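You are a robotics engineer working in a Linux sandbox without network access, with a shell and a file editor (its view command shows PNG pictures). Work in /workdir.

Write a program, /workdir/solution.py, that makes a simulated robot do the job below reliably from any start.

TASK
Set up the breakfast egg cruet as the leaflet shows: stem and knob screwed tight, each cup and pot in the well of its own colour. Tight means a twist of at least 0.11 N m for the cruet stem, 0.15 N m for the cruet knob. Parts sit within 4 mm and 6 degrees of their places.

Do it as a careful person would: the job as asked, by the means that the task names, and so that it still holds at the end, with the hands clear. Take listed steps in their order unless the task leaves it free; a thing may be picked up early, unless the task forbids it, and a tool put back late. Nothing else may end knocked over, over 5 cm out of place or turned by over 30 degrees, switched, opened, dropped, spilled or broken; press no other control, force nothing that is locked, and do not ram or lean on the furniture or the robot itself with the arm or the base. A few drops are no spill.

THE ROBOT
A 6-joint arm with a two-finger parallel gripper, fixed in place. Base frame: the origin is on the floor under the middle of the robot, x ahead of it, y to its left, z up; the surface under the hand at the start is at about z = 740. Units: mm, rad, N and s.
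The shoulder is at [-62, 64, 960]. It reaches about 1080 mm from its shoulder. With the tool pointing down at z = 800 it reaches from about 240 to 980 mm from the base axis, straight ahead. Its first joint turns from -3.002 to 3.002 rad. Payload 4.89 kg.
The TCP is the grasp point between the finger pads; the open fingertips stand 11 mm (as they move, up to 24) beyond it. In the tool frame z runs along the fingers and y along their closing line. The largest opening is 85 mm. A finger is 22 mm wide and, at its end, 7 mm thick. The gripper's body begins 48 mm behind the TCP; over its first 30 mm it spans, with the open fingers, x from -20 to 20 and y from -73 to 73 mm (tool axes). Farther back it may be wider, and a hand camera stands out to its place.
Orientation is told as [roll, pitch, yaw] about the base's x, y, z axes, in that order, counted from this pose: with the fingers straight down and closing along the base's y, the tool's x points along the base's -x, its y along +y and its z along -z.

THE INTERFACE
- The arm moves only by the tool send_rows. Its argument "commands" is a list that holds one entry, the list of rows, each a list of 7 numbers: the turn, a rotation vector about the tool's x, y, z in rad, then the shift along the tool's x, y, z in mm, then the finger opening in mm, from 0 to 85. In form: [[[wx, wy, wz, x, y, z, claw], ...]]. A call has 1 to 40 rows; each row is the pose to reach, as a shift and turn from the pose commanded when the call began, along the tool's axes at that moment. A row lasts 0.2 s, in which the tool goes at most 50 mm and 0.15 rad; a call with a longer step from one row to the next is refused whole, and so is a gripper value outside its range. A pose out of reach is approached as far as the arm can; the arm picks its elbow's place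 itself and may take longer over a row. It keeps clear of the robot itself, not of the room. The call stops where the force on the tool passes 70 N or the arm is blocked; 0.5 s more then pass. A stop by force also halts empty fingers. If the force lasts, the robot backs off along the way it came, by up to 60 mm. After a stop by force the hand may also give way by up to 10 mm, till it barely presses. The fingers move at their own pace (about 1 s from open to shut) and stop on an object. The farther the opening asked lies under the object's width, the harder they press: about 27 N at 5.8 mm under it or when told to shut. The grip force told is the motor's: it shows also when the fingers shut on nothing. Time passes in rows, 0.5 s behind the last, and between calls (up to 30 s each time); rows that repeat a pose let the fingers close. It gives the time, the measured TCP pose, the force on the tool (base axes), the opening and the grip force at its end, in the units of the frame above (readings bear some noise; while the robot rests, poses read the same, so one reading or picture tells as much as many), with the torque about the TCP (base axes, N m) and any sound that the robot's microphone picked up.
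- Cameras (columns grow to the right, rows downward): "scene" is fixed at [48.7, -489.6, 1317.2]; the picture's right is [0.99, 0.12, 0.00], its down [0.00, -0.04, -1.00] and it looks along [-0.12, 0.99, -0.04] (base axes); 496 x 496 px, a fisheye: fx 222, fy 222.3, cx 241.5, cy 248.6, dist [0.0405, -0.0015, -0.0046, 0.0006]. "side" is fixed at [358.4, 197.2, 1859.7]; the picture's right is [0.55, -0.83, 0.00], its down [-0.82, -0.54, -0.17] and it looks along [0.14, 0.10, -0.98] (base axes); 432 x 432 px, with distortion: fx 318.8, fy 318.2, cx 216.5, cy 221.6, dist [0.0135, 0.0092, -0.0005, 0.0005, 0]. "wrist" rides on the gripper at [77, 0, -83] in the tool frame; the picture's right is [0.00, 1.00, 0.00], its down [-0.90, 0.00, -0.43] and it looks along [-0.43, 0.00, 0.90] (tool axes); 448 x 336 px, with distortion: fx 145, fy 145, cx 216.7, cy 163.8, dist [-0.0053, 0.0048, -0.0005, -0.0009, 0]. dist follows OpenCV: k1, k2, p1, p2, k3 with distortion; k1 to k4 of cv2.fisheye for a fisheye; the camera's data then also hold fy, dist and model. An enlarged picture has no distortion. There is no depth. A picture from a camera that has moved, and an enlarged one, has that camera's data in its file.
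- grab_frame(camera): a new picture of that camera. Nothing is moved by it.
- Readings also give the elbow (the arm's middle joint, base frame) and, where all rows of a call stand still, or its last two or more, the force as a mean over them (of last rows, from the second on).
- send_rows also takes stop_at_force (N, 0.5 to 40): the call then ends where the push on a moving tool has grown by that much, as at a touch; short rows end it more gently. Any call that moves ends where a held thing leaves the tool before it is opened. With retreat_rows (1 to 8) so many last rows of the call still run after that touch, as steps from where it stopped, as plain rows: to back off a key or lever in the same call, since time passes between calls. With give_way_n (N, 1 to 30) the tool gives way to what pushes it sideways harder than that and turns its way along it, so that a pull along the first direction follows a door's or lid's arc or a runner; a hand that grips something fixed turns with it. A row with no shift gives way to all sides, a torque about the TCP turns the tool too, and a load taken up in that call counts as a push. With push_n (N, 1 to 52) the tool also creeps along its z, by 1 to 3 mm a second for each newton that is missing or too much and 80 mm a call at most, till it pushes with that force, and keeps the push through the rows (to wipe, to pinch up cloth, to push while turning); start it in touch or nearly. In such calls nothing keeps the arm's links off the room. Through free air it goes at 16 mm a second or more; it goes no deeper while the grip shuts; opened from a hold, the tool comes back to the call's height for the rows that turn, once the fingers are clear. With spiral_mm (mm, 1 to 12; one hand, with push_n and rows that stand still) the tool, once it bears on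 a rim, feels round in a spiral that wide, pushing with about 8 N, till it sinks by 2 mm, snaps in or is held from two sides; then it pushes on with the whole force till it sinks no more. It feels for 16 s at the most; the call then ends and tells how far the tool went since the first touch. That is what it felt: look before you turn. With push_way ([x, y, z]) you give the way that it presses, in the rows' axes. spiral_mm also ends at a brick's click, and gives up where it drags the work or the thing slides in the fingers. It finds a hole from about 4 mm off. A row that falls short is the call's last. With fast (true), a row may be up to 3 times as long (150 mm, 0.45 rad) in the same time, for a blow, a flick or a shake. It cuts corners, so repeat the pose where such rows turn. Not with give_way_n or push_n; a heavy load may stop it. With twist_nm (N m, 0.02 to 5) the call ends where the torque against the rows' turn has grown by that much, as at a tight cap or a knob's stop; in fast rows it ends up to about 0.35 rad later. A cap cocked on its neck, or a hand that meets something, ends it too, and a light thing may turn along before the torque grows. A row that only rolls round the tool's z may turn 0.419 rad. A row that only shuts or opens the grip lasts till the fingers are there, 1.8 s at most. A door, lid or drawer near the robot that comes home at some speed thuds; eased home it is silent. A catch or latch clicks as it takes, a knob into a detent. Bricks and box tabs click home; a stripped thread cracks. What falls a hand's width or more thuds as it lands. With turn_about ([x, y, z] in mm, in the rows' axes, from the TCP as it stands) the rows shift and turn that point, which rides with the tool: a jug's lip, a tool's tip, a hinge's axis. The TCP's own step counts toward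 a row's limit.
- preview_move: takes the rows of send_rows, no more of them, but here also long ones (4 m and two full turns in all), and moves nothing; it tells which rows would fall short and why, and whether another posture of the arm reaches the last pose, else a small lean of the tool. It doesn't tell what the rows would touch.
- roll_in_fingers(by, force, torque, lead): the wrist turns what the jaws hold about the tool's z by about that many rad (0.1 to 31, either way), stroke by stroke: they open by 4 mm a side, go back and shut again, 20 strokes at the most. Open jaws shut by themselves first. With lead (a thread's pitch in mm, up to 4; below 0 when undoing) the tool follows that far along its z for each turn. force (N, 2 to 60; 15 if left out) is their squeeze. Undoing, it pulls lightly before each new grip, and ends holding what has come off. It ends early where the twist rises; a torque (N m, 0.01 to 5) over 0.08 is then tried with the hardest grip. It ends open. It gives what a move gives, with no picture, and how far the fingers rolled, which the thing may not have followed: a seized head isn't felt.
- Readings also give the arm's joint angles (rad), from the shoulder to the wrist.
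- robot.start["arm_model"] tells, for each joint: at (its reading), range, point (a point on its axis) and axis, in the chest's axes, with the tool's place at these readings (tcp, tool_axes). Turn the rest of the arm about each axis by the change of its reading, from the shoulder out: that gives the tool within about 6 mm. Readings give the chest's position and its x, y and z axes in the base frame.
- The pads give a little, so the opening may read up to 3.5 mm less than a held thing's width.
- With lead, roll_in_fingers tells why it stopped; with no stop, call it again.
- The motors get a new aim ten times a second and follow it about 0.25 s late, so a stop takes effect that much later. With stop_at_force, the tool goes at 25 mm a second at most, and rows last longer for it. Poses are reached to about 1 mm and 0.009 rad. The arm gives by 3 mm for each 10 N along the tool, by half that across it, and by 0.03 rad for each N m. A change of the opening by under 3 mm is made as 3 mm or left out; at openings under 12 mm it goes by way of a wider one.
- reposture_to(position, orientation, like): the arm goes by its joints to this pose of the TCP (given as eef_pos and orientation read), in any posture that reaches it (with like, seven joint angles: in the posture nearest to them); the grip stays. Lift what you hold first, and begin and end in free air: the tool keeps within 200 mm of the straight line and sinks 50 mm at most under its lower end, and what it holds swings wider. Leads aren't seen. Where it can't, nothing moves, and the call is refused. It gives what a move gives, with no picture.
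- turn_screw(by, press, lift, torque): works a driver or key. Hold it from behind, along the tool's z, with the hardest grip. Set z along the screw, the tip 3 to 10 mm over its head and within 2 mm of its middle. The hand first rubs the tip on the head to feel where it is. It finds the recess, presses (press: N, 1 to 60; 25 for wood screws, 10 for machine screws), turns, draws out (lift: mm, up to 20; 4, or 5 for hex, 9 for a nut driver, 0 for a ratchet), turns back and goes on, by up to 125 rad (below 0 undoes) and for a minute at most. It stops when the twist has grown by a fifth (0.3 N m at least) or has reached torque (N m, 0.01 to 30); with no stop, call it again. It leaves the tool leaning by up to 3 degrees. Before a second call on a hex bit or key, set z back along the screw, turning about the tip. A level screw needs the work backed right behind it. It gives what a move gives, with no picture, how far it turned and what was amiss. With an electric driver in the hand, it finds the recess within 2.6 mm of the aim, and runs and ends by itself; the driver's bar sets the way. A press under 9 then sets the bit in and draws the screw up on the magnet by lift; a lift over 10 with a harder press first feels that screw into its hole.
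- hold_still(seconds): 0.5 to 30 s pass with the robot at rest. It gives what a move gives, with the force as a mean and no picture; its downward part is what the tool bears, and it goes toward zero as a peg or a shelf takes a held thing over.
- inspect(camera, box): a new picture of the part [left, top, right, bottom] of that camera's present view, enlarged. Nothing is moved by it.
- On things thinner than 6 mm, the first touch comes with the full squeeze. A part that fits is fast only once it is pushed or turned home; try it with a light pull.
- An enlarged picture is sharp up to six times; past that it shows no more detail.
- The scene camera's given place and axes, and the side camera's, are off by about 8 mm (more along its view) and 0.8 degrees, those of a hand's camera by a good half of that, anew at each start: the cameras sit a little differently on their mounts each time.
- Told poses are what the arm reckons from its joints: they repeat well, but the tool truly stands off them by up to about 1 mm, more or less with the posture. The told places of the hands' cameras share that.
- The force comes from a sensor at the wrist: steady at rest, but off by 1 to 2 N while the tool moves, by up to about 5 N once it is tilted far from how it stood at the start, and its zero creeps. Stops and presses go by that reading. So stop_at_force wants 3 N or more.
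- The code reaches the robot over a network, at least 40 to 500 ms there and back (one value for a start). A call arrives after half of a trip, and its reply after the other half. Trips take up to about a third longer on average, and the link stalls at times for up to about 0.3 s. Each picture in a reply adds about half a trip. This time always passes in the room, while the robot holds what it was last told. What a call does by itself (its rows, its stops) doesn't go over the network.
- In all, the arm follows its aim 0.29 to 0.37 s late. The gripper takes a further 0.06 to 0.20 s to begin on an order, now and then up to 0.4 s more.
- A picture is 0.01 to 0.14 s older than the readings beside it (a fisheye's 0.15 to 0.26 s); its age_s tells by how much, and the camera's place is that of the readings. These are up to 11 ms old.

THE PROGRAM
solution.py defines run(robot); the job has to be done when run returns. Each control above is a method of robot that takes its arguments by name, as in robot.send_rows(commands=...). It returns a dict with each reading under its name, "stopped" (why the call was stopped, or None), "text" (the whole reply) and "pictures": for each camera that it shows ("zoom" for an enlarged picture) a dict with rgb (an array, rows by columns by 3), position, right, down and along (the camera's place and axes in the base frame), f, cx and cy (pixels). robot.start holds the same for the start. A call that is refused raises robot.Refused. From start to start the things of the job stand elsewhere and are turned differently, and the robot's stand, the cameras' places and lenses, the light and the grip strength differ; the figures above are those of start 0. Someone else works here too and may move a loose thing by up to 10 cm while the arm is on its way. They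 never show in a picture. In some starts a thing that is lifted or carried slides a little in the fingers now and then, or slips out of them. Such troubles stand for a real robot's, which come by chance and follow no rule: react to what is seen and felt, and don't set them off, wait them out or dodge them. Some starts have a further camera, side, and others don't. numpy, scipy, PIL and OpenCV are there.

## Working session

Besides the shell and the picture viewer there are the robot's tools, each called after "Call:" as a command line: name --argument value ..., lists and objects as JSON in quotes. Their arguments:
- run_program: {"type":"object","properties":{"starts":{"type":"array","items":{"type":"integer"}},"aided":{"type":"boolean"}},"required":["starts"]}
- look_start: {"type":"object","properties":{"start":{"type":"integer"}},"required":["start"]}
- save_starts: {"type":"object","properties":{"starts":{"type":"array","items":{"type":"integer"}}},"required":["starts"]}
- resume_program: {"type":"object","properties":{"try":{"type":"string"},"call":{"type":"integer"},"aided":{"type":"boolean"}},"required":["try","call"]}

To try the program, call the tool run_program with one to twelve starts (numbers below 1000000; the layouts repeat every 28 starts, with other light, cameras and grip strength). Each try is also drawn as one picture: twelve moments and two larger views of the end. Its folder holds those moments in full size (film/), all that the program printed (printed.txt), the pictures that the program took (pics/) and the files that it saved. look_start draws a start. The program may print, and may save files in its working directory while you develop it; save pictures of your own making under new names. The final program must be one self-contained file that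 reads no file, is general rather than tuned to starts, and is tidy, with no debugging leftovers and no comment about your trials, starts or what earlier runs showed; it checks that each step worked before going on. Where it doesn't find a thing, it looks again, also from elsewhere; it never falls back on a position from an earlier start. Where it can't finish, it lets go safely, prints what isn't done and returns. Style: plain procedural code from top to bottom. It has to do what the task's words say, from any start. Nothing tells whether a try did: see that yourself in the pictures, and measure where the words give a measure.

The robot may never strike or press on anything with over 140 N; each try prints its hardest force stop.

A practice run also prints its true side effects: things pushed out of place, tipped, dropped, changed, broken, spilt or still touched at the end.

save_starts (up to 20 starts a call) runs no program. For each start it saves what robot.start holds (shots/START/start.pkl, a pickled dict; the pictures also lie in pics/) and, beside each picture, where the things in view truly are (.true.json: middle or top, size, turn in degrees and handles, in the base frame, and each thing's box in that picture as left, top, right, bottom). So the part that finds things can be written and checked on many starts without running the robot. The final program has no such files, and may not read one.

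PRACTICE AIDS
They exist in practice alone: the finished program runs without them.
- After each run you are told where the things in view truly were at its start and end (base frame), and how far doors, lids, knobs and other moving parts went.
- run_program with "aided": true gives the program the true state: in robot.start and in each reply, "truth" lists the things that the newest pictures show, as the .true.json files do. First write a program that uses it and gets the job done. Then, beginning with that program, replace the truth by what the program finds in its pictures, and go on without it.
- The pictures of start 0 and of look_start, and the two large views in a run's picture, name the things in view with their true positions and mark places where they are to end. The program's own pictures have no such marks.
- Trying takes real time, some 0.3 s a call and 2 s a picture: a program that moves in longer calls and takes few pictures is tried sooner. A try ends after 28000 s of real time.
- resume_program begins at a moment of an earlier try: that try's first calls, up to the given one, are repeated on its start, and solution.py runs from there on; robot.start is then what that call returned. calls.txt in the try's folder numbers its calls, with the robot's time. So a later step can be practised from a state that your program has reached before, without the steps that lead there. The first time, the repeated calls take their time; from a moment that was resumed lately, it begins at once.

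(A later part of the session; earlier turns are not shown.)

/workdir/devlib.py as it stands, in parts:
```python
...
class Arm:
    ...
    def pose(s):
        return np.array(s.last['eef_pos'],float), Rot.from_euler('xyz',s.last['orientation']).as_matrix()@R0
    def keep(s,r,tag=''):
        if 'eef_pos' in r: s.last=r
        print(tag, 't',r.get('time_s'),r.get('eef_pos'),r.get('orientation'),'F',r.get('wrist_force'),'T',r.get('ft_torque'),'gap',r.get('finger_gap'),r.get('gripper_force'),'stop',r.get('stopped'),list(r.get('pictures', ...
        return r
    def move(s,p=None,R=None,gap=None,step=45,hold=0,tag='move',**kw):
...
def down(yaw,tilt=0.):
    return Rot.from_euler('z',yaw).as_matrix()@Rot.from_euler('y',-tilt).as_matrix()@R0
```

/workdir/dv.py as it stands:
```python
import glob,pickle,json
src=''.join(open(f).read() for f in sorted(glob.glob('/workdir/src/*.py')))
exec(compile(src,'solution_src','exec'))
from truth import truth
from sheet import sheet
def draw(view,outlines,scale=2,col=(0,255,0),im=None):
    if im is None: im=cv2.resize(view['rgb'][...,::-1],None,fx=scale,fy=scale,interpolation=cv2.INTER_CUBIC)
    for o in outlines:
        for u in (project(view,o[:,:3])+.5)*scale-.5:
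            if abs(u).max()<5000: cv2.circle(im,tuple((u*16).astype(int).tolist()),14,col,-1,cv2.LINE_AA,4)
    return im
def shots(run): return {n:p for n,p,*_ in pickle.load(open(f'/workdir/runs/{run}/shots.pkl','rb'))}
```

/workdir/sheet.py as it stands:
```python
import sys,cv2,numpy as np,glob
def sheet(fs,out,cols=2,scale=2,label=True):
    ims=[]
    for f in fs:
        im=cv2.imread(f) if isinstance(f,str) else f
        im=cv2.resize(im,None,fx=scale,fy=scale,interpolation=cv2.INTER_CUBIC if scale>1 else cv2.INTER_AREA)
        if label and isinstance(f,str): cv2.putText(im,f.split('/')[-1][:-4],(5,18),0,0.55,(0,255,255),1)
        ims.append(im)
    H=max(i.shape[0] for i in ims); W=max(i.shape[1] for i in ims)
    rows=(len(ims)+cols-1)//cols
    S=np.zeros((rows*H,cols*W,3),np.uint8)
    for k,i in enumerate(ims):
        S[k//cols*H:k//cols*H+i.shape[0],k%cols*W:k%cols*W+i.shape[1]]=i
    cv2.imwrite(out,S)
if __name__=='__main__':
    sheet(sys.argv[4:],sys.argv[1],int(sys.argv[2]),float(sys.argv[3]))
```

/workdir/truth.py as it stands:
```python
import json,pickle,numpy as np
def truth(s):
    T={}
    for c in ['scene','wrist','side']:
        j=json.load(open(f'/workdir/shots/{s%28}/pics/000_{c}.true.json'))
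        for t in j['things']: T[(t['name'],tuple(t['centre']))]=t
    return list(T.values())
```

View /workdir/v/a.png

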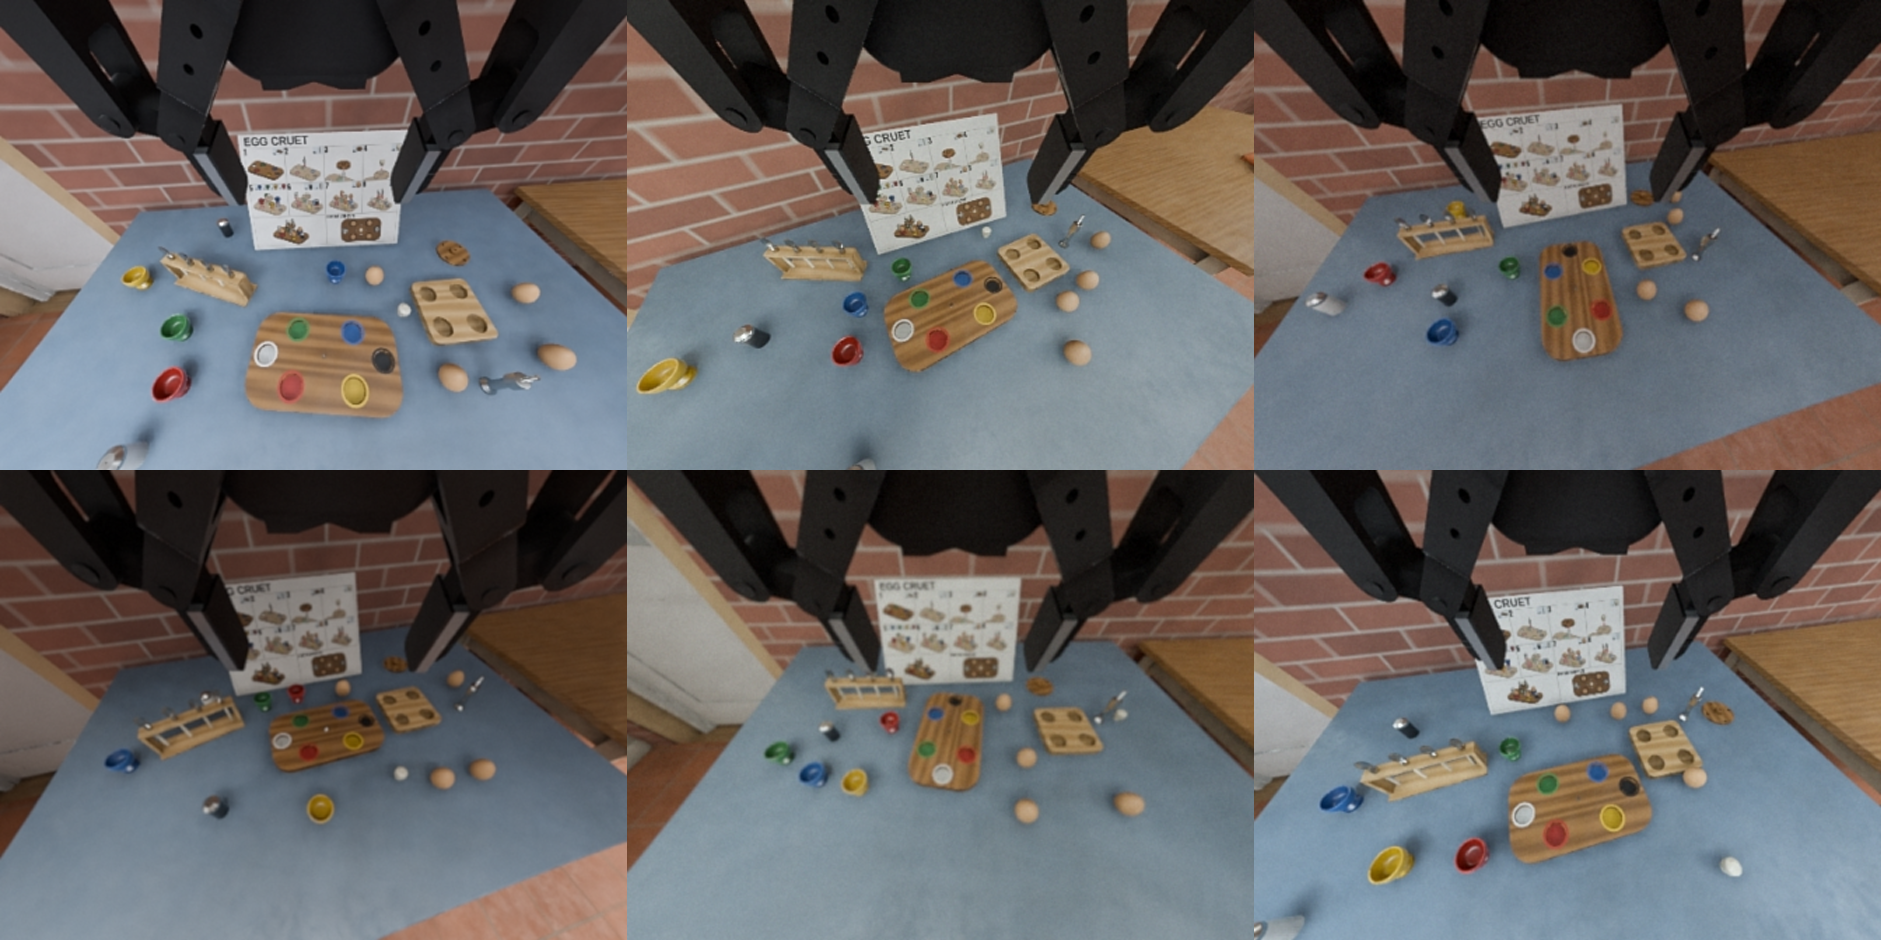

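View /workdir/v/b.png

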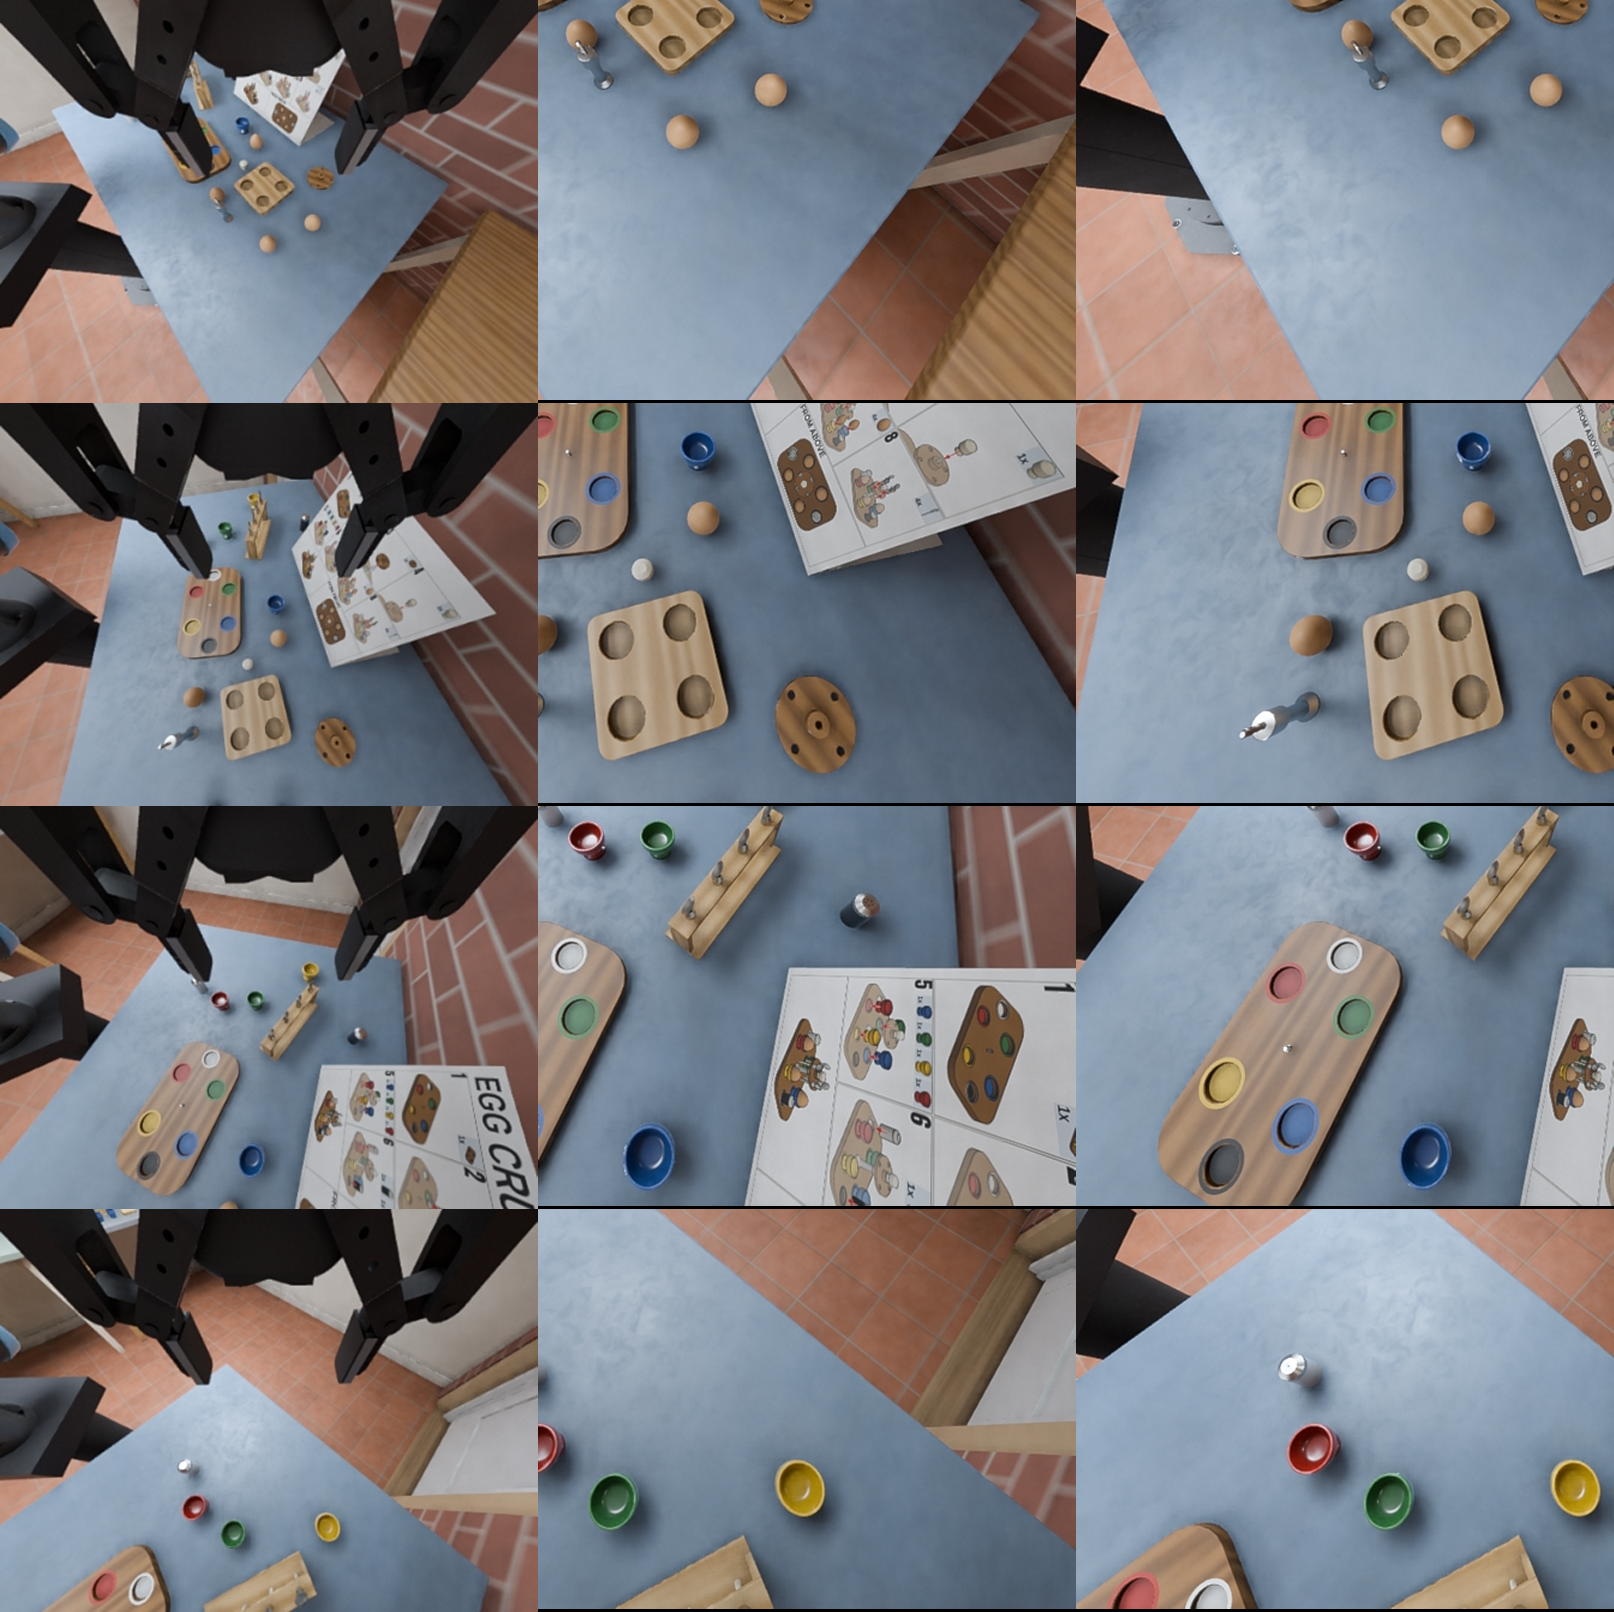

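```bash
cd /workdir; grep -n -E "truth|roll|>>" runs/008_start0/printed.txt | cut -c1-420 | head -40; cat runs/008_start0/calls.txt | head -60; ls runs/008_start0 runs/008_start0/film
```

```text
28:   >> stopped in row 14: the force on the tool changed by as much as was asked; the commanded pose now lies on the row's line, as far along as the tool got
35:   truth [('cruet base', [441.0, 331.0, 755.0], -54.0, 0), ('spoon ring', [442.0, 331.0, 858.0], 125.0, 0)]
57:   >> stopped in row 3: the force on the tool changed by as much as was asked; the commanded pose now lies on the row's line, as far along as the tool got
59:roll t 244.3 [441.1, 331.1, 912.4] [0.012, -0.004, -2.276] F [-0.4, -0.4, 0.8] T [0.04, -0.04, -0.02] gap 38.8 0.1 stop None []
60:   >> mean force: [-0.27, -0.37, 0.65] | strokes: 7
61:shot knob_roll 2.1s 3.35 times; it has an f, cx and cy of its own (333, 448, 3) 486.4
62:   truth [('cruet base', [441.0, 331.0, 755.0], -54.0, 0), ('spoon ring', [442.0, 331.0, 858.0], 125.0, 0)]
63:roll t 308.6 [441.2, 331.3, 909.2] [0.0, -0.002, -2.105] F [0.2, 0.0, 0.3] T [0.0, 0.03, -0.02] gap 38.8 0.0 stop None []
64:   >> mean force: [0.5, -0.15, 0.35] | strokes: 6
65:shot knob_roll 2.4s 3.29 times; it has an f, cx and cy of its own (333, 448, 3) 476.7
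66:   truth [('cruet base', [441.0, 331.0, 755.0], -54.0, 0), ('spoon ring', [441.0, 331.0, 858.0], 125.0, 0)]
67:roll t 355.8 [440.8, 331.0, 909.6] [-0.013, 0.008, 0.595] F [-0.3, -0.7, 0.2] T [0.09, -0.04, -0.02] gap 38.8 0.0 stop the twist at the wrist rose to the torque asked for []
68:   >> mean force: [-0.2, -0.57, 0.15] | strokes: 5 | stopped: the twist at the wrist rose to the torque asked for
69:shot knob_roll 2.2s 3.31 times; it has an f, cx and cy of its own (333, 448, 3) 480.3
70:   truth [('cruet base', [441.0, 331.0, 755.0], -54.0, 0), ('spoon ring', [441.0, 331.0, 858.0], 130.0, 0)]
94:   >> stopped in row 5: the force on the tool changed by as much as was asked; the commanded pose now lies on the row's line, as far along as the tool got
101:   truth [('red egg cup', [367.0, 349.0, 773.0], 4.0, 0)]
123:   >> stopped in row 6: the force on the tool changed by as much as was asked; the commanded pose now lies on the row's line, as far along as the tool got
130:   truth [('salt pot', [374.0, 424.0, 780.0], 16.0, 0)]
152:   >> stopped in row 10: the force on the tool changed by as much as was asked; the commanded pose now lies on the row's line, as far along as the tool got
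159:   truth [('red egg cup', [367.0, 349.0, 773.0], 4.0, 0), ('boiled egg', [734.0, -16.0, 768.0], 37.0, 0), ('egg spoon', [373.0, 724.0, 812.0], -68.0, 0), ('yellow egg cup', [288.0, 794.0, 763.0], 148.0, 0), ('boiled egg', [671.0, 343.0, 768.0], -127.0, 0), ('egg spoon', [393.0, 674.0, 812.0], -68.0, 0), ('green egg cup', [294.0, 597.0, 763.0], 51.0, 0), ('boiled egg', [368.0, 349.0, 804.0], -116.0, 0), ('egg spoo
181:   >> stopped in row 6: the force on the tool changed by as much as was asked; the commanded pose now lies on the row's line, as far along as the tool got
188:   truth [('spoon ring', [441.0, 331.0, 858.0], 130.0, 0), ('egg spoon', [373.0, 724.0, 812.0], -68.0, 0), ('egg spoon', [393.0, 674.0, 812.0], -68.0, 0), ('egg spoon', [417.0, 308.0, 914.0], -63.0, 5), ('egg spoon', [434.0, 574.0, 812.0], -68.0, 0)]
210:   >> stopped in row 3: the force on the tool changed by as much as was asked; the commanded pose now lies on the row's line, as far along as the tool got
217:   truth [('spoon ring', [441.0, 331.0, 858.0], 130.0, 0), ('egg spoon', [373.0, 724.0, 812.0], -67.0, 0), ('egg spoon', [393.0, 674.0, 812.0], -67.0, 0), ('egg spoon', [426.0, 336.0, 900.0], -50.0, 32), ('egg spoon', [420.0, 357.0, 844.0], 54.0, 0)]
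1 3.8 s send_rows
2 5.3 s send_rows
3 5.5 s inspect
4 7.2 s send_rows
5 8.4 s send_rows
6 8.5 s inspect
7 10.9 s send_rows
8 12.1 s send_rows
9 12.3 s inspect
10 14.4 s send_rows
11 14.5 s inspect
12 27.5 s send_rows
13 27.6 s inspect
14 91.6 s roll_in_fingers
15 91.7 s inspect
16 92.0 s grab_frame
17 138.1 s roll_in_fingers
18 139.7 s send_rows
19 141.4 s send_rows
20 141.6 s inspect
21 141.8 s inspect
22 144.2 s send_rows
23 146.0 s send_rows
24 146.2 s inspect
25 147.6 s send_rows
26 149.2 s send_rows
27 151.0 s send_rows
28 151.1 s inspect
29 154.3 s send_rows
30 155.7 s send_rows
31 155.9 s inspect
32 156.9 s send_rows
33 160.5 s send_rows
34 160.6 s inspect
35 162.1 s send_rows
36 162.2 s inspect
37 163.7 s send_rows
38 163.8 s grab_frame
39 166.2 s send_rows
40 168.0 s send_rows
41 168.1 s inspect
42 169.6 s send_rows
43 171.2 s send_rows
44 173.0 s send_rows
45 173.1 s inspect
46 175.3 s send_rows
47 176.7 s send_rows
48 176.8 s inspect
49 177.9 s send_rows
50 179.3 s send_rows
51 179.5 s inspect
52 244.3 s roll_in_fingers
53 244.5 s inspect
54 244.7 s grab_frame
55 308.6 s roll_in_fingers
56 308.8 s inspect
57 309.0 s grab_frame
58 355.8 s roll_in_fingers
59 355.9 s inspect
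60 356.3 s grab_frame
runs/008_start0:
calls.txt
film
film.png
pics
printed.txt
shots.pkl
solution.py

runs/008_start0/film:
00_0s.png
01_11s.png
02_27s.png
03_138s.png
04_154s.png
05_164s.png
06_244s.png
07_309s.png
08_375s.png
09_419s.png
10_442s.png
11_476s.png
```

```bash
cd /workdir; cat > solution.py <<'E'
import sys; sys.path.insert(0,'/workdir')
from devlib import *
def txt(r): print('   >>',' | '.join(l for l in r['text'].split('\n') if not l.startswith(('eef','orient','elbow','chest','joint','time','finger','gripper','wrist_f','ft_'))))
def run(robot):
    r=robot.hold_still(seconds=0.5)
    robot.start=r if False else robot.start
    class W: pass
    a=Arm.__new__(Arm); a.r=robot; a.last=r; a.gap=40.; a.shots=[]; a.cmd=a.pose()
    def tr(*names):
        print('   truth',[{k:v for k,v in t.items() if k not in('box','size')} for t in robot.grab_frame(camera='wrist').get('truth',[]) if any(n in t['name'] for n in names)])
    tr('ring','knob','stem')
    for k in range(14):
        r=a.keep(robot.roll_in_fingers(by=2.0,force=15,torque=0.06,lead=1.0),'roll'); txt(r)
        tr('ring','knob','stem')
        if r['stopped']: break
    a.cmd=a.pose()
    p,R=a.cmd
    a.move(gap=40)
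    yaw=a.last['orientation'][2]; print(a.last['joint angles'])
    w3=a.last['joint angles'][-1]
    # go to w3=-1.5
    for k in range(2):
        yaw+= (w3+1.5)/2; a.move([441,331,p[2]],down(yaw),gap=40)
    a.move(gap=0); a.keep(robot.hold_still(seconds=1))
    for k in range(40):
        yaw-=0.06; r=a.move(R=down(yaw),hold=2,tag='turn%d'%k)
        if k%3==0: tr('ring')
        if abs(r['ft_torque'][2])>0.3: break
    tr('ring'); a.keep(robot.hold_still(seconds=1))
    a.move(gap=40); tr('ring'); a.keep(robot.hold_still(seconds=1))
    a.move(gap=0)
    for k in range(6):
        yaw-=0.02; r=a.move(R=down(yaw),hold=2,tag='again%d'%k)
        if abs(r['ft_torque'][2])>0.25: break
    a.move(gap=40); tr('ring')
    a.move([441,331,1000])
E
```

```text
(no output)
```

Call:
resume_program --try "008_start0" --call 55 --aided true

```text
start 0: the program ran to its end; ended at 441 s after 40 calls; force stops 0; side effects: none; picture: runs/009_start0/film.png
truly, at the start (base frame, mm): cruet base middle [450.0, 327.0, 755.0], turned -53.0 degrees; spoon ring middle [890.0, 212.0, 750.0], turned 164.0 degrees; red egg cup middle [243.0, 508.0, 763.0], turned 47.0 degrees; boiled egg middle [734.0, -16.0, 768.0], turned 37.0 degrees; egg spoon middle [373.0, 724.0, 812.0], turned -68.0 degrees; yellow egg cup middle [288.0, 794.0, 763.0], turned 148.0 degrees; boiled egg middle [671.0, 343.0, 768.0], turned -127.0 degrees; egg spoon middle [393.0, 674.0, 812.0], turned -68.0 degrees; green egg cup middle [294.0, 597.0, 763.0], turned 51.0 degrees; boiled egg middle [574.0, 124.0, 768.0], turned -102.0 degrees; egg spoon middle [413.0, 624.0, 812.0], turned -68.0 degrees; blue egg cup middle [614.0, 424.0, 763.0], turned -117.0 degrees; boiled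 egg middle [852.0, 46.0, 768.0], turned 40.0 degrees; egg spoon middle [434.0, 574.0, 812.0], turned -68.0 degrees; salt pot middle [156.0, 474.0, 770.0], turned 99.0 degrees; pepper pot middle [527.0, 780.0, 770.0], turned -124.0 degrees
truly, at the end (base frame, mm): cruet base middle [441.0, 331.0, 755.0], turned -54.0 degrees; spoon ring middle [441.0, 331.0, 858.0], turned 124.0 degrees; red egg cup middle [243.0, 508.0, 763.0], turned 47.0 degrees; boiled egg middle [734.0, -16.0, 768.0], turned 37.0 degrees; egg spoon middle [373.0, 724.0, 812.0], turned -68.0 degrees; yellow egg cup middle [288.0, 794.0, 763.0], turned 148.0 degrees; boiled egg middle [671.0, 343.0, 768.0], turned -127.0 degrees; egg spoon middle [393.0, 674.0, 812.0], turned -68.0 degrees; green egg cup middle [294.0, 597.0, 763.0], turned 51.0 degrees; boiled egg middle [574.0, 124.0, 768.0], turned -102.0 degrees; egg spoon middle [413.0, 624.0, 812.0], turned -68.0 degrees; blue egg cup middle [614.0, 424.0, 763.0], turned -117.0 degrees; boiled egg middle [852.0, 46.0, 768.0], turned 40.0 degrees; egg spoon middle [434.0, 574.0, 812.0], turned -68.0 degrees; salt pot middle [156.0, 474.0, 770.0], turned 99.0 degrees; pepper pot middle [527.0, 780.0, 770.0], turned -124.0 degrees
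.0, 'tilt': 0, 'foot_top_z': [848.0, 868.0]}]
   truth [{'name': 'spoon ring', 'centre': [441.0, 331.0, 858.0], 'yaw': 124.0, 'tilt': 0, 'foot_top_z': [848.0, 868.0]}]
 t 424.5 [441.2, 331.4, 909.7] [0.002, -0.002, 1.524] F [0.3, -0.7, 0.5] T [0.1, 0.04, 0.15] gap 25.6 26.9 stop None []
move (4.1s real) t 426.0 [441.2, 331.4, 909.7] [0.002, -0.002, 1.515] F [0.5, -0.7, 0.6] T [0.08, 0.09, -0.02] gap 40.4 0.0 stop None []
    err [ 0.2  0.4 -0.1] [ 0.0021  0.0019 -0.005 ]
   truth [{'name': 'spoon ring', 'centre': [441.0, 331.0, 858.0], 'yaw': 124.0, 'tilt': 0, 'foot_top_z': [848.0, 868.0]}]
 t 427.9 [441.2, 331.4, 909.7] [0.002, -0.002, 1.515] F [0.3, -0.7, 0.4] T [0.08, 0.07, 0.0] gap 40.4 0.0 stop None []
move (4.1s real) t 429.2 [441.2, 331.4, 909.8] [0.002, -0.002, 1.515] F [0.4, -1.0, 0.5] T [0.13, 0.06, -0.02] gap 25.6 26.8 stop None []
    err [0.2 0.4 0. ] [ 0.0021  0.0019 -0.005 ]
again0 (5.6s real) t 430.6 [441.3, 331.4, 909.8] [0.004, -0.001, 1.505] F [0.6, -0.9, 0.1] T [0.12, 0.07, 0.22] gap 25.6 26.8 stop None []
    err [0.3 0.4 0. ] [0.0013 0.0039 0.005 ]
again1 (5.1s real) t 432.0 [441.3, 331.5, 909.8] [0.003, -0.002, 1.485] F [0.6, -0.3, 0.2] T [0.06, 0.07, 0.2] gap 25.6 26.4 stop None []
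    err [0.3 0.5 0. ] [0.0023 0.0028 0.005 ]
again2 (4.4s real) t 433.4 [441.3, 331.3, 909.8] [0.004, -0.002, 1.463] F [0.2, -0.1, 0.5] T [0.08, -0.02, 0.13] gap 25.6 25.9 stop None []
    err [0.3 0.3 0. ] [0.0024 0.0038 0.003 ]
again3 (4.9s real) t 434.8 [441.2, 331.4, 909.8] [0.002, -0.002, 1.443] F [0.7, -0.7, 0.1] T [0.1, 0.04, 0.2] gap 25.6 26.7 stop None []
    err [0.2 0.4 0. ] [0.0022 0.0017 0.003 ]
again4 (5.7s real) t 436.1 [441.3, 331.4, 909.8] [0.002, -0.002, 1.424] F [0.7, -0.3, 0.4] T [0.06, 0.04, 0.25] gap 25.2 26.2 stop None []
    err [0.3 0.4 0. ] [0.0023 0.0017 0.004 ]
again5 (5.6s real) t 437.5 [441.3, 331.5, 909.8] [0.001, -0.002, 1.407] F [0.7, -0.5, 0.3] T [0.08, 0.01, 0.27] gap 25.2 27.2 stop None []
    err [0.3 0.5 0. ] [0.0021 0.0007 0.007 ]
move (4.4s real) t 438.9 [441.3, 331.5, 909.8] [0.002, -0.002, 1.396] F [0.3, -0.5, 0.4] T [0.06, 0.05, 0.0] gap 40.0 0.0 stop None []
    err [0.3 0.5 0. ] [ 0.0023  0.0016 -0.004 ]
   truth [{'name': 'spoon ring', 'centre': [441.0, 331.0, 858.0], 'yaw': 124.0, 'tilt': 0, 'foot_top_z': [848.0, 868.0]}]
move (2.4s real) t 440.6 [440.6, 330.7, 1000.3] [0.002, -0.003, 1.396] F [0.2, -0.3, -0.2] T [0.03, 0.03, -0.02] gap 40.0 0.1 stop None []
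    err [-0.4 -0.3  0.3] [ 0.0033  0.0015 -0.004 ]
```

```bash
cd /workdir; grep -v "^    err" runs/009_start0/printed.txt | sed -e "s/'name': 'spoon ring', //; s/([0-9.]*s real)//" | cut -c1-200
```

```text
   truth [{'centre': [441.0, 331.0, 858.0], 'yaw': 125.0, 'tilt': 0, 'foot_top_z': [848.0, 868.0]}]
roll t 333.6 [441.5, 331.3, 909.6] [-0.01, 0.0, -2.0] F [0.1, -0.6, 0.2] T [0.07, 0.04, -0.02] gap 38.8 0.1 stop None []
   >> mean force: [0.21, -0.6, 0.05] | strokes: 2
   truth [{'centre': [441.0, 331.0, 858.0], 'yaw': 125.0, 'tilt': 0, 'foot_top_z': [848.0, 868.0]}]
roll t 357.9 [441.4, 331.5, 909.9] [-0.007, 0.002, -1.897] F [0.1, -0.4, 0.4] T [0.07, 0.01, -0.01] gap 38.8 0.1 stop None []
   >> mean force: [0.47, -0.72, 0.32] | strokes: 2
   truth [{'centre': [441.0, 331.0, 858.0], 'yaw': 125.0, 'tilt': 0, 'foot_top_z': [848.0, 868.0]}]
roll t 382.1 [441.2, 331.4, 909.8] [-0.002, 0.011, -1.794] F [0.4, -1.0, 0.1] T [0.14, 0.07, -0.03] gap 38.8 0.1 stop None []
   >> mean force: [0.43, -0.93, 0.16] | strokes: 2
   truth [{'centre': [441.0, 331.0, 858.0], 'yaw': 125.0, 'tilt': 0, 'foot_top_z': [848.0, 868.0]}]
roll t 402.1 [441.1, 330.8, 909.8] [0.003, 0.011, -1.056] F [1.1, -0.8, 0.0] T [0.11, 0.18, 0.0] gap 38.8 0.0 stop the twist at the wrist rose to the torque asked for []
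   >> mean force: [0.76, -0.76, 0.24] | strokes: 2 | stopped: the twist at the wrist rose to the torque asked for
   truth [{'centre': [441.0, 331.0, 858.0], 'yaw': 125.0, 'tilt': 0, 'foot_top_z': [848.0, 868.0]}]
move  t 403.3 [441.1, 330.9, 909.8] [0.003, 0.011, -1.056] F [0.7, -0.9, 0.3] T [0.12, 0.13, 0.0] gap 38.8 0.0 stop None []
[0.442, 0.157, 0.0, 2.035, 2.196, 1.56, 1.496]
move  t 406.3 [441.1, 331.2, 909.8] [0.002, 0.004, 0.44] F [0.1, -0.8, 0.2] T [0.1, 0.02, -0.03] gap 38.8 0.1 stop None []
move  t 409.2 [440.9, 331.2, 909.7] [0.002, -0.002, 1.937] F [0.2, -0.8, 0.2] T [0.1, 0.06, 0.01] gap 38.8 0.1 stop None []
move  t 410.6 [441.0, 331.2, 909.7] [0.002, -0.002, 1.935] F [1.0, -0.4, 0.6] T [0.05, 0.1, 0.0] gap 25.6 27.0 stop None []
 t 412.3 [441.0, 331.2, 909.7] [0.002, -0.002, 1.935] F [0.8, -0.6, 0.7] T [0.08, 0.09, 0.0] gap 25.6 26.4 stop None []
turn0  t 413.6 [441.0, 331.3, 909.7] [0.002, -0.001, 1.885] F [0.2, -1.1, 0.0] T [0.14, -0.02, 0.09] gap 25.6 26.6 stop None []
   truth [{'centre': [441.0, 331.0, 858.0], 'yaw': 125.0, 'tilt': 0, 'foot_top_z': [848.0, 868.0]}]
turn1  t 415.3 [441.1, 331.3, 909.7] [0.002, -0.002, 1.826] F [0.9, -1.0, 0.0] T [0.12, 0.1, 0.11] gap 25.6 27.0 stop None []
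turn2  t 416.7 [441.1, 331.3, 909.7] [0.002, -0.002, 1.764] F [0.1, -0.6, 0.2] T [0.06, 0.01, 0.16] gap 25.6 26.9 stop None []
turn3  t 418.1 [441.1, 331.3, 909.7] [0.002, -0.002, 1.709] F [0.1, -1.1, 0.5] T [0.13, -0.01, 0.19] gap 25.6 26.5 stop None []
   truth [{'centre': [441.0, 331.0, 858.0], 'yaw': 124.0, 'tilt': 0, 'foot_top_z': [848.0, 868.0]}]
turn4  t 419.7 [441.1, 331.3, 909.7] [0.002, -0.002, 1.646] F [0.7, -1.1, 0.7] T [0.12, 0.08, 0.23] gap 25.6 27.0 stop None []
turn5  t 421.1 [441.2, 331.3, 909.7] [0.002, -0.002, 1.59] F [0.4, -1.0, 0.1] T [0.11, 0.05, 0.3] gap 25.6 26.7 stop None []
turn6  t 422.4 [441.2, 331.4, 909.7] [0.001, -0.002, 1.529] F [0.9, -0.6, 0.7] T [0.09, 0.05, 0.31] gap 25.6 26.2 stop None []
   truth [{'centre': [441.0, 331.0, 858.0], 'yaw': 124.0, 'tilt': 0, 'foot_top_z': [848.0, 868.0]}]
   truth [{'centre': [441.0, 331.0, 858.0], 'yaw': 124.0, 'tilt': 0, 'foot_top_z': [848.0, 868.0]}]
 t 424.5 [441.2, 331.4, 909.7] [0.002, -0.002, 1.524] F [0.3, -0.7, 0.5] T [0.1, 0.04, 0.15] gap 25.6 26.9 stop None []
move  t 426.0 [441.2, 331.4, 909.7] [0.002, -0.002, 1.515] F [0.5, -0.7, 0.6] T [0.08, 0.09, -0.02] gap 40.4 0.0 stop None []
   truth [{'centre': [441.0, 331.0, 858.0], 'yaw': 124.0, 'tilt': 0, 'foot_top_z': [848.0, 868.0]}]
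 t 427.9 [441.2, 331.4, 909.7] [0.002, -0.002, 1.515] F [0.3, -0.7, 0.4] T [0.08, 0.07, 0.0] gap 40.4 0.0 stop None []
move  t 429.2 [441.2, 331.4, 909.8] [0.002, -0.002, 1.515] F [0.4, -1.0, 0.5] T [0.13, 0.06, -0.02] gap 25.6 26.8 stop None []
again0  t 430.6 [441.3, 331.4, 909.8] [0.004, -0.001, 1.505] F [0.6, -0.9, 0.1] T [0.12, 0.07, 0.22] gap 25.6 26.8 stop None []
again1  t 432.0 [441.3, 331.5, 909.8] [0.003, -0.002, 1.485] F [0.6, -0.3, 0.2] T [0.06, 0.07, 0.2] gap 25.6 26.4 stop None []
again2  t 433.4 [441.3, 331.3, 909.8] [0.004, -0.002, 1.463] F [0.2, -0.1, 0.5] T [0.08, -0.02, 0.13] gap 25.6 25.9 stop None []
again3  t 434.8 [441.2, 331.4, 909.8] [0.002, -0.002, 1.443] F [0.7, -0.7, 0.1] T [0.1, 0.04, 0.2] gap 25.6 26.7 stop None []
again4  t 436.1 [441.3, 331.4, 909.8] [0.002, -0.002, 1.424] F [0.7, -0.3, 0.4] T [0.06, 0.04, 0.25] gap 25.2 26.2 stop None []
again5  t 437.5 [441.3, 331.5, 909.8] [0.001, -0.002, 1.407] F [0.7, -0.5, 0.3] T [0.08, 0.01, 0.27] gap 25.2 27.2 stop None []
move  t 438.9 [441.3, 331.5, 909.8] [0.002, -0.002, 1.396] F [0.3, -0.5, 0.4] T [0.06, 0.05, 0.0] gap 40.0 0.0 stop None []
   truth [{'centre': [441.0, 331.0, 858.0], 'yaw': 124.0, 'tilt': 0, 'foot_top_z': [848.0, 868.0]}]
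move  t 440.6 [440.6, 330.7, 1000.3] [0.002, -0.003, 1.396] F [0.2, -0.3, -0.2] T [0.03, 0.03, -0.02] gap 40.0 0.1 stop None []
```

```bash
cd /workdir; cat > t2.py <<'E'
from dv import *
for s in range(28):
    st=pickle.load(open(f'shots/{s}/start.pkl','rb')); T=truth(s)
    b=[t for t in T if t['name']=='cruet base'][0]
    sp=[t for t in T if t['name']=='egg spoon']
    c=np.mean([t['centre'] for t in sp],0)
    p=st['eef_pos']
    print(s,p,'az hand %.0f'%np.degrees(np.arctan2(p[1],p[0])),'base r %.0f az %.0f yaw %.0f'%(np.hypot(*b['centre'][:2]),np.degrees(np.arctan2(b['centre'][1],b['centre'][0])),b['yaw']),'rack az %.0f'%np.degrees(np.arctan2(c[1],c[0])),[t['yaw'] for t in sp], st['orientation'])
print(pickle.load(open('shots/0/start.pkl','rb'))['arm_model'])
D=shots('008_start0'); D5=shots('005_start0'); print(list(D),list(D5))
ims=[D[n]['rgb'][::-1,::-1,::-1].copy() for n in D if n.startswith('sp_') and ('hover' in n or 'held' in n or 'above' in n)]+[D5[n]['rgb'][::-1,::-1,::-1].copy() for n in D5 if 'spoon' in n]
sheet(ims,'v/a.png',3,1.4)
E
python3 t2.py
```

```text
0 [176.6, 512.0, 1062.2] az hand 71 base r 556 az 36 yaw -53 rack az 58 [-68.0, -68.0, -68.0, -68.0] [0.0, 0.0, 0.0]
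1 [530.1, 181.7, 1063.1] az hand 19 base r 599 az 26 yaw -44 rack az 59 [-63.0, -63.0, -63.0, -63.0] [0.0, 0.0, 0.0]
2 [195.4, 437.8, 1017.5] az hand 66 base r 677 az 41 yaw 44 rack az 57 [-46.0, -46.0, -46.0, -46.0] [-0.002, 0.002, 0.0]
3 [441.4, 362.1, 1014.3] az hand 39 base r 535 az 24 yaw -20 rack az 48 [-44.0, -44.0, -44.0, -44.0] [0.0, 0.0, 0.0]
4 [162.8, 518.0, 1022.1] az hand 73 base r 575 az 29 yaw -143 rack az 60 [-56.0, -56.0, -56.0, -56.0] [0.0, 0.0, 0.0]
5 [400.4, -269.0, 1034.5] az hand -34 base r 667 az -25 yaw -90 rack az -2 [-119.0, -119.0, -119.0, -119.0] [0.0, 0.0, 0.0]
6 [167.8, 409.7, 1008.9] az hand 68 base r 668 az 30 yaw -46 rack az 53 [-51.0, -51.0, -51.0, -51.0] [0.0, 0.0, 0.0]
7 [449.2, 26.8, 998.0] az hand 3 base r 581 az 21 yaw -134 rack az 54 [-24.0, -24.0, -24.0, -24.0] [0.0, 0.0, 0.0]
8 [569.3, 269.3, 1054.3] az hand 25 base r 704 az 30 yaw 40 rack az 53 [-45.0, -45.0, -45.0, -45.0] [0.0, 0.0, 0.002]
9 [100.8, 424.9, 1023.4] az hand 77 base r 545 az 38 yaw -30 rack az 61 [-45.0, -45.0, -45.0, -45.0] [0.0, 0.0, 0.0]
10 [560.5, 14.6, 1061.0] az hand 1 base r 789 az 28 yaw -44 rack az 51 [-30.0, -30.0, -30.0, -30.0] [0.0, 0.002, 0.003]
11 [560.5, 13.4, 1073.1] az hand 1 base r 741 az 34 yaw -42 rack az 56 [-45.0, -45.0, -45.0, -45.0] [0.0, 0.0, 0.0]
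12 [303.4, 484.1, 1023.2] az hand 58 base r 645 az 29 yaw 47 rack az 48 [-47.0, -47.0, -47.0, -47.0] [0.0, 0.0, 0.0]
13 [529.4, 183.1, 987.2] az hand 19 base r 501 az -5 yaw -63 rack az 12 [-93.0, -93.0, -93.0, -93.0] [0.0, 0.0, -0.002]
14 [539.9, 150.7, 997.7] az hand 16 base r 771 az 40 yaw 34 rack az 56 [-45.0, -45.0, -45.0, -45.0] [0.0, 0.0, 0.0]
15 [580.6, -104.8, 1038.2] az hand -10 base r 604 az 31 yaw -42 rack az 58 [-39.0, -39.0, -39.0, -39.0] [0.0, -0.002, 0.0]
16 [335.1, 371.0, 988.6] az hand 48 base r 636 az 30 yaw -143 rack az 53 [-37.0, -37.0, -37.0, -37.0] [0.0, 0.0, 0.0]
17 [635.4, 43.6, 1028.0] az hand 4 base r 592 az 49 yaw 26 rack az 73 [-40.0, -40.0, -40.0, -40.0] [0.0, 0.002, 0.002]
18 [391.0, 514.6, 1041.5] az hand 53 base r 691 az 42 yaw -146 rack az 61 [-46.0, -46.0, -46.0, -46.0] [0.003, 0.0, 0.004]
19 [387.2, 337.9, 1037.2] az hand 41 base r 687 az 24 yaw -154 rack az 46 [-45.0, -45.0, -45.0, -45.0] [0.002, -0.002, 0.002]
20 [420.6, 449.7, 1088.0] az hand 47 base r 614 az 27 yaw 32 rack az 52 [-46.0, -46.0, -46.0, -46.0] [0.0, 0.0, 0.002]
21 [559.8, -20.2, 1068.4] az hand -2 base r 647 az 26 yaw 48 rack az 57 [-46.0, -46.0, -46.0, -46.0] [0.0, 0.002, -0.002]
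22 [278.8, 360.3, 1030.4] az hand 52 base r 695 az 23 yaw -136 rack az 55 [-42.0, -42.0, -42.0, -42.0] [0.0, 0.0, 0.002]
23 [406.9, 263.9, 1058.5] az hand 33 base r 573 az 35 yaw 65 rack az 55 [-45.0, -45.0, -45.0, -45.0] [0.0, 0.002, 0.0]
24 [494.3, 218.9, 1071.7] az hand 24 base r 647 az 26 yaw 42 rack az 50 [-34.0, -34.0, -34.0, -34.0] [0.0, 0.0, 0.0]
25 [482.3, 309.3, 1043.7] az hand 33 base r 595 az 28 yaw -134 rack az 50 [-45.0, -45.0, -45.0, -45.0] [-0.002, 0.002, 0.002]
26 [403.8, 233.4, 1049.1] az hand 30 base r 514 az 25 yaw -141 rack az 64 [-44.0, -44.0, -44.0, -44.0] [0.0, 0.0, 0.0]
27 [642.3, 48.9, 992.3] az hand 4 base r 607 az 32 yaw -148 rack az 54 [-39.0, -39.0, -39.0, -39.0] [0.0, 0.0, 0.0]
{'at': [1.08909, 0.0569, 0.0, 1.71967, 1.77622, 1.57097, 1.08943], 'range': [[-2.96706, 2.96706], [-1.65806, 1.95477], [0.0, 0.0], [0.03491, 2.86234], [-1.15192, 4.76475], [-2.96706, 2.96706], [-3.05433, 3.05433]], 'point': [[60.0, 0.0, 0.0], [-62.3, 63.9, 0.0], [-62.3, 63.9, 0.0], [65.0, 24.6, 424.3], [242.8, 364.7, 344.3], [130.2, 423.5, 344.3], [176.5, 512.1, 244.2]], 'axis': [[0.0, 0.0, 1.0], [-0.8862, 0.4633, 0.0], [0.0, 0.0, 0.0], [-0.8862, 0.4633, 0.0], [0.8862, -0.4633, 0.0], [-0.4633, -0.8862, 0.0002], [0.0, -0.0003, -1.0]], 'slides': [False, False, False, False, False, False, False], 'tcp': [176.5, 512.1, 102.2], 'tool_axes': [[-1.0, 0.0003, 0.0], [0.0003, 1.0, -0.0003], [0.0, -0.0003, -1.0]]}
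['leaf1', 'leaf2', 'ring_hover', 'ring_held', 'ring_above', 'ring_down', 'ring_open', 'knob_hover', 'knob_held', 'knob_above', 'knob_down', 'knob_roll', 'cup_hover', 'cup_held', 'cup_above', 'cup_down', 'cup_open', 'pot_hover', 'pot_held', 'pot_above', 'pot_down', 'pot_open', 'egg_hover', 'egg_held', 'egg_above', 'egg_down', 'egg_open', 'sp_edge_hover', 'sp_edge_held', 'sp_edge_above', 'sp_edge_down', 'sp_edge_open', 'sp_face_hover', 'sp_face_held', 'sp_face_above', 'sp_face_down', 'sp_face_open', 'sp_collar_hover', 'sp_collar_held', 'all'] ['stem', 'stemtop', 'stemfoot', 'egg', 'stem_full', 'knob', 'knob_full', 'ring', 'ring_full', 'stud', 'well', 'stud_full', 'cup', 'salt', 'cup_full', 'spoon', 'spoontop', 'spoon_full', 'spoon_e', 'spoon_e_full']
```

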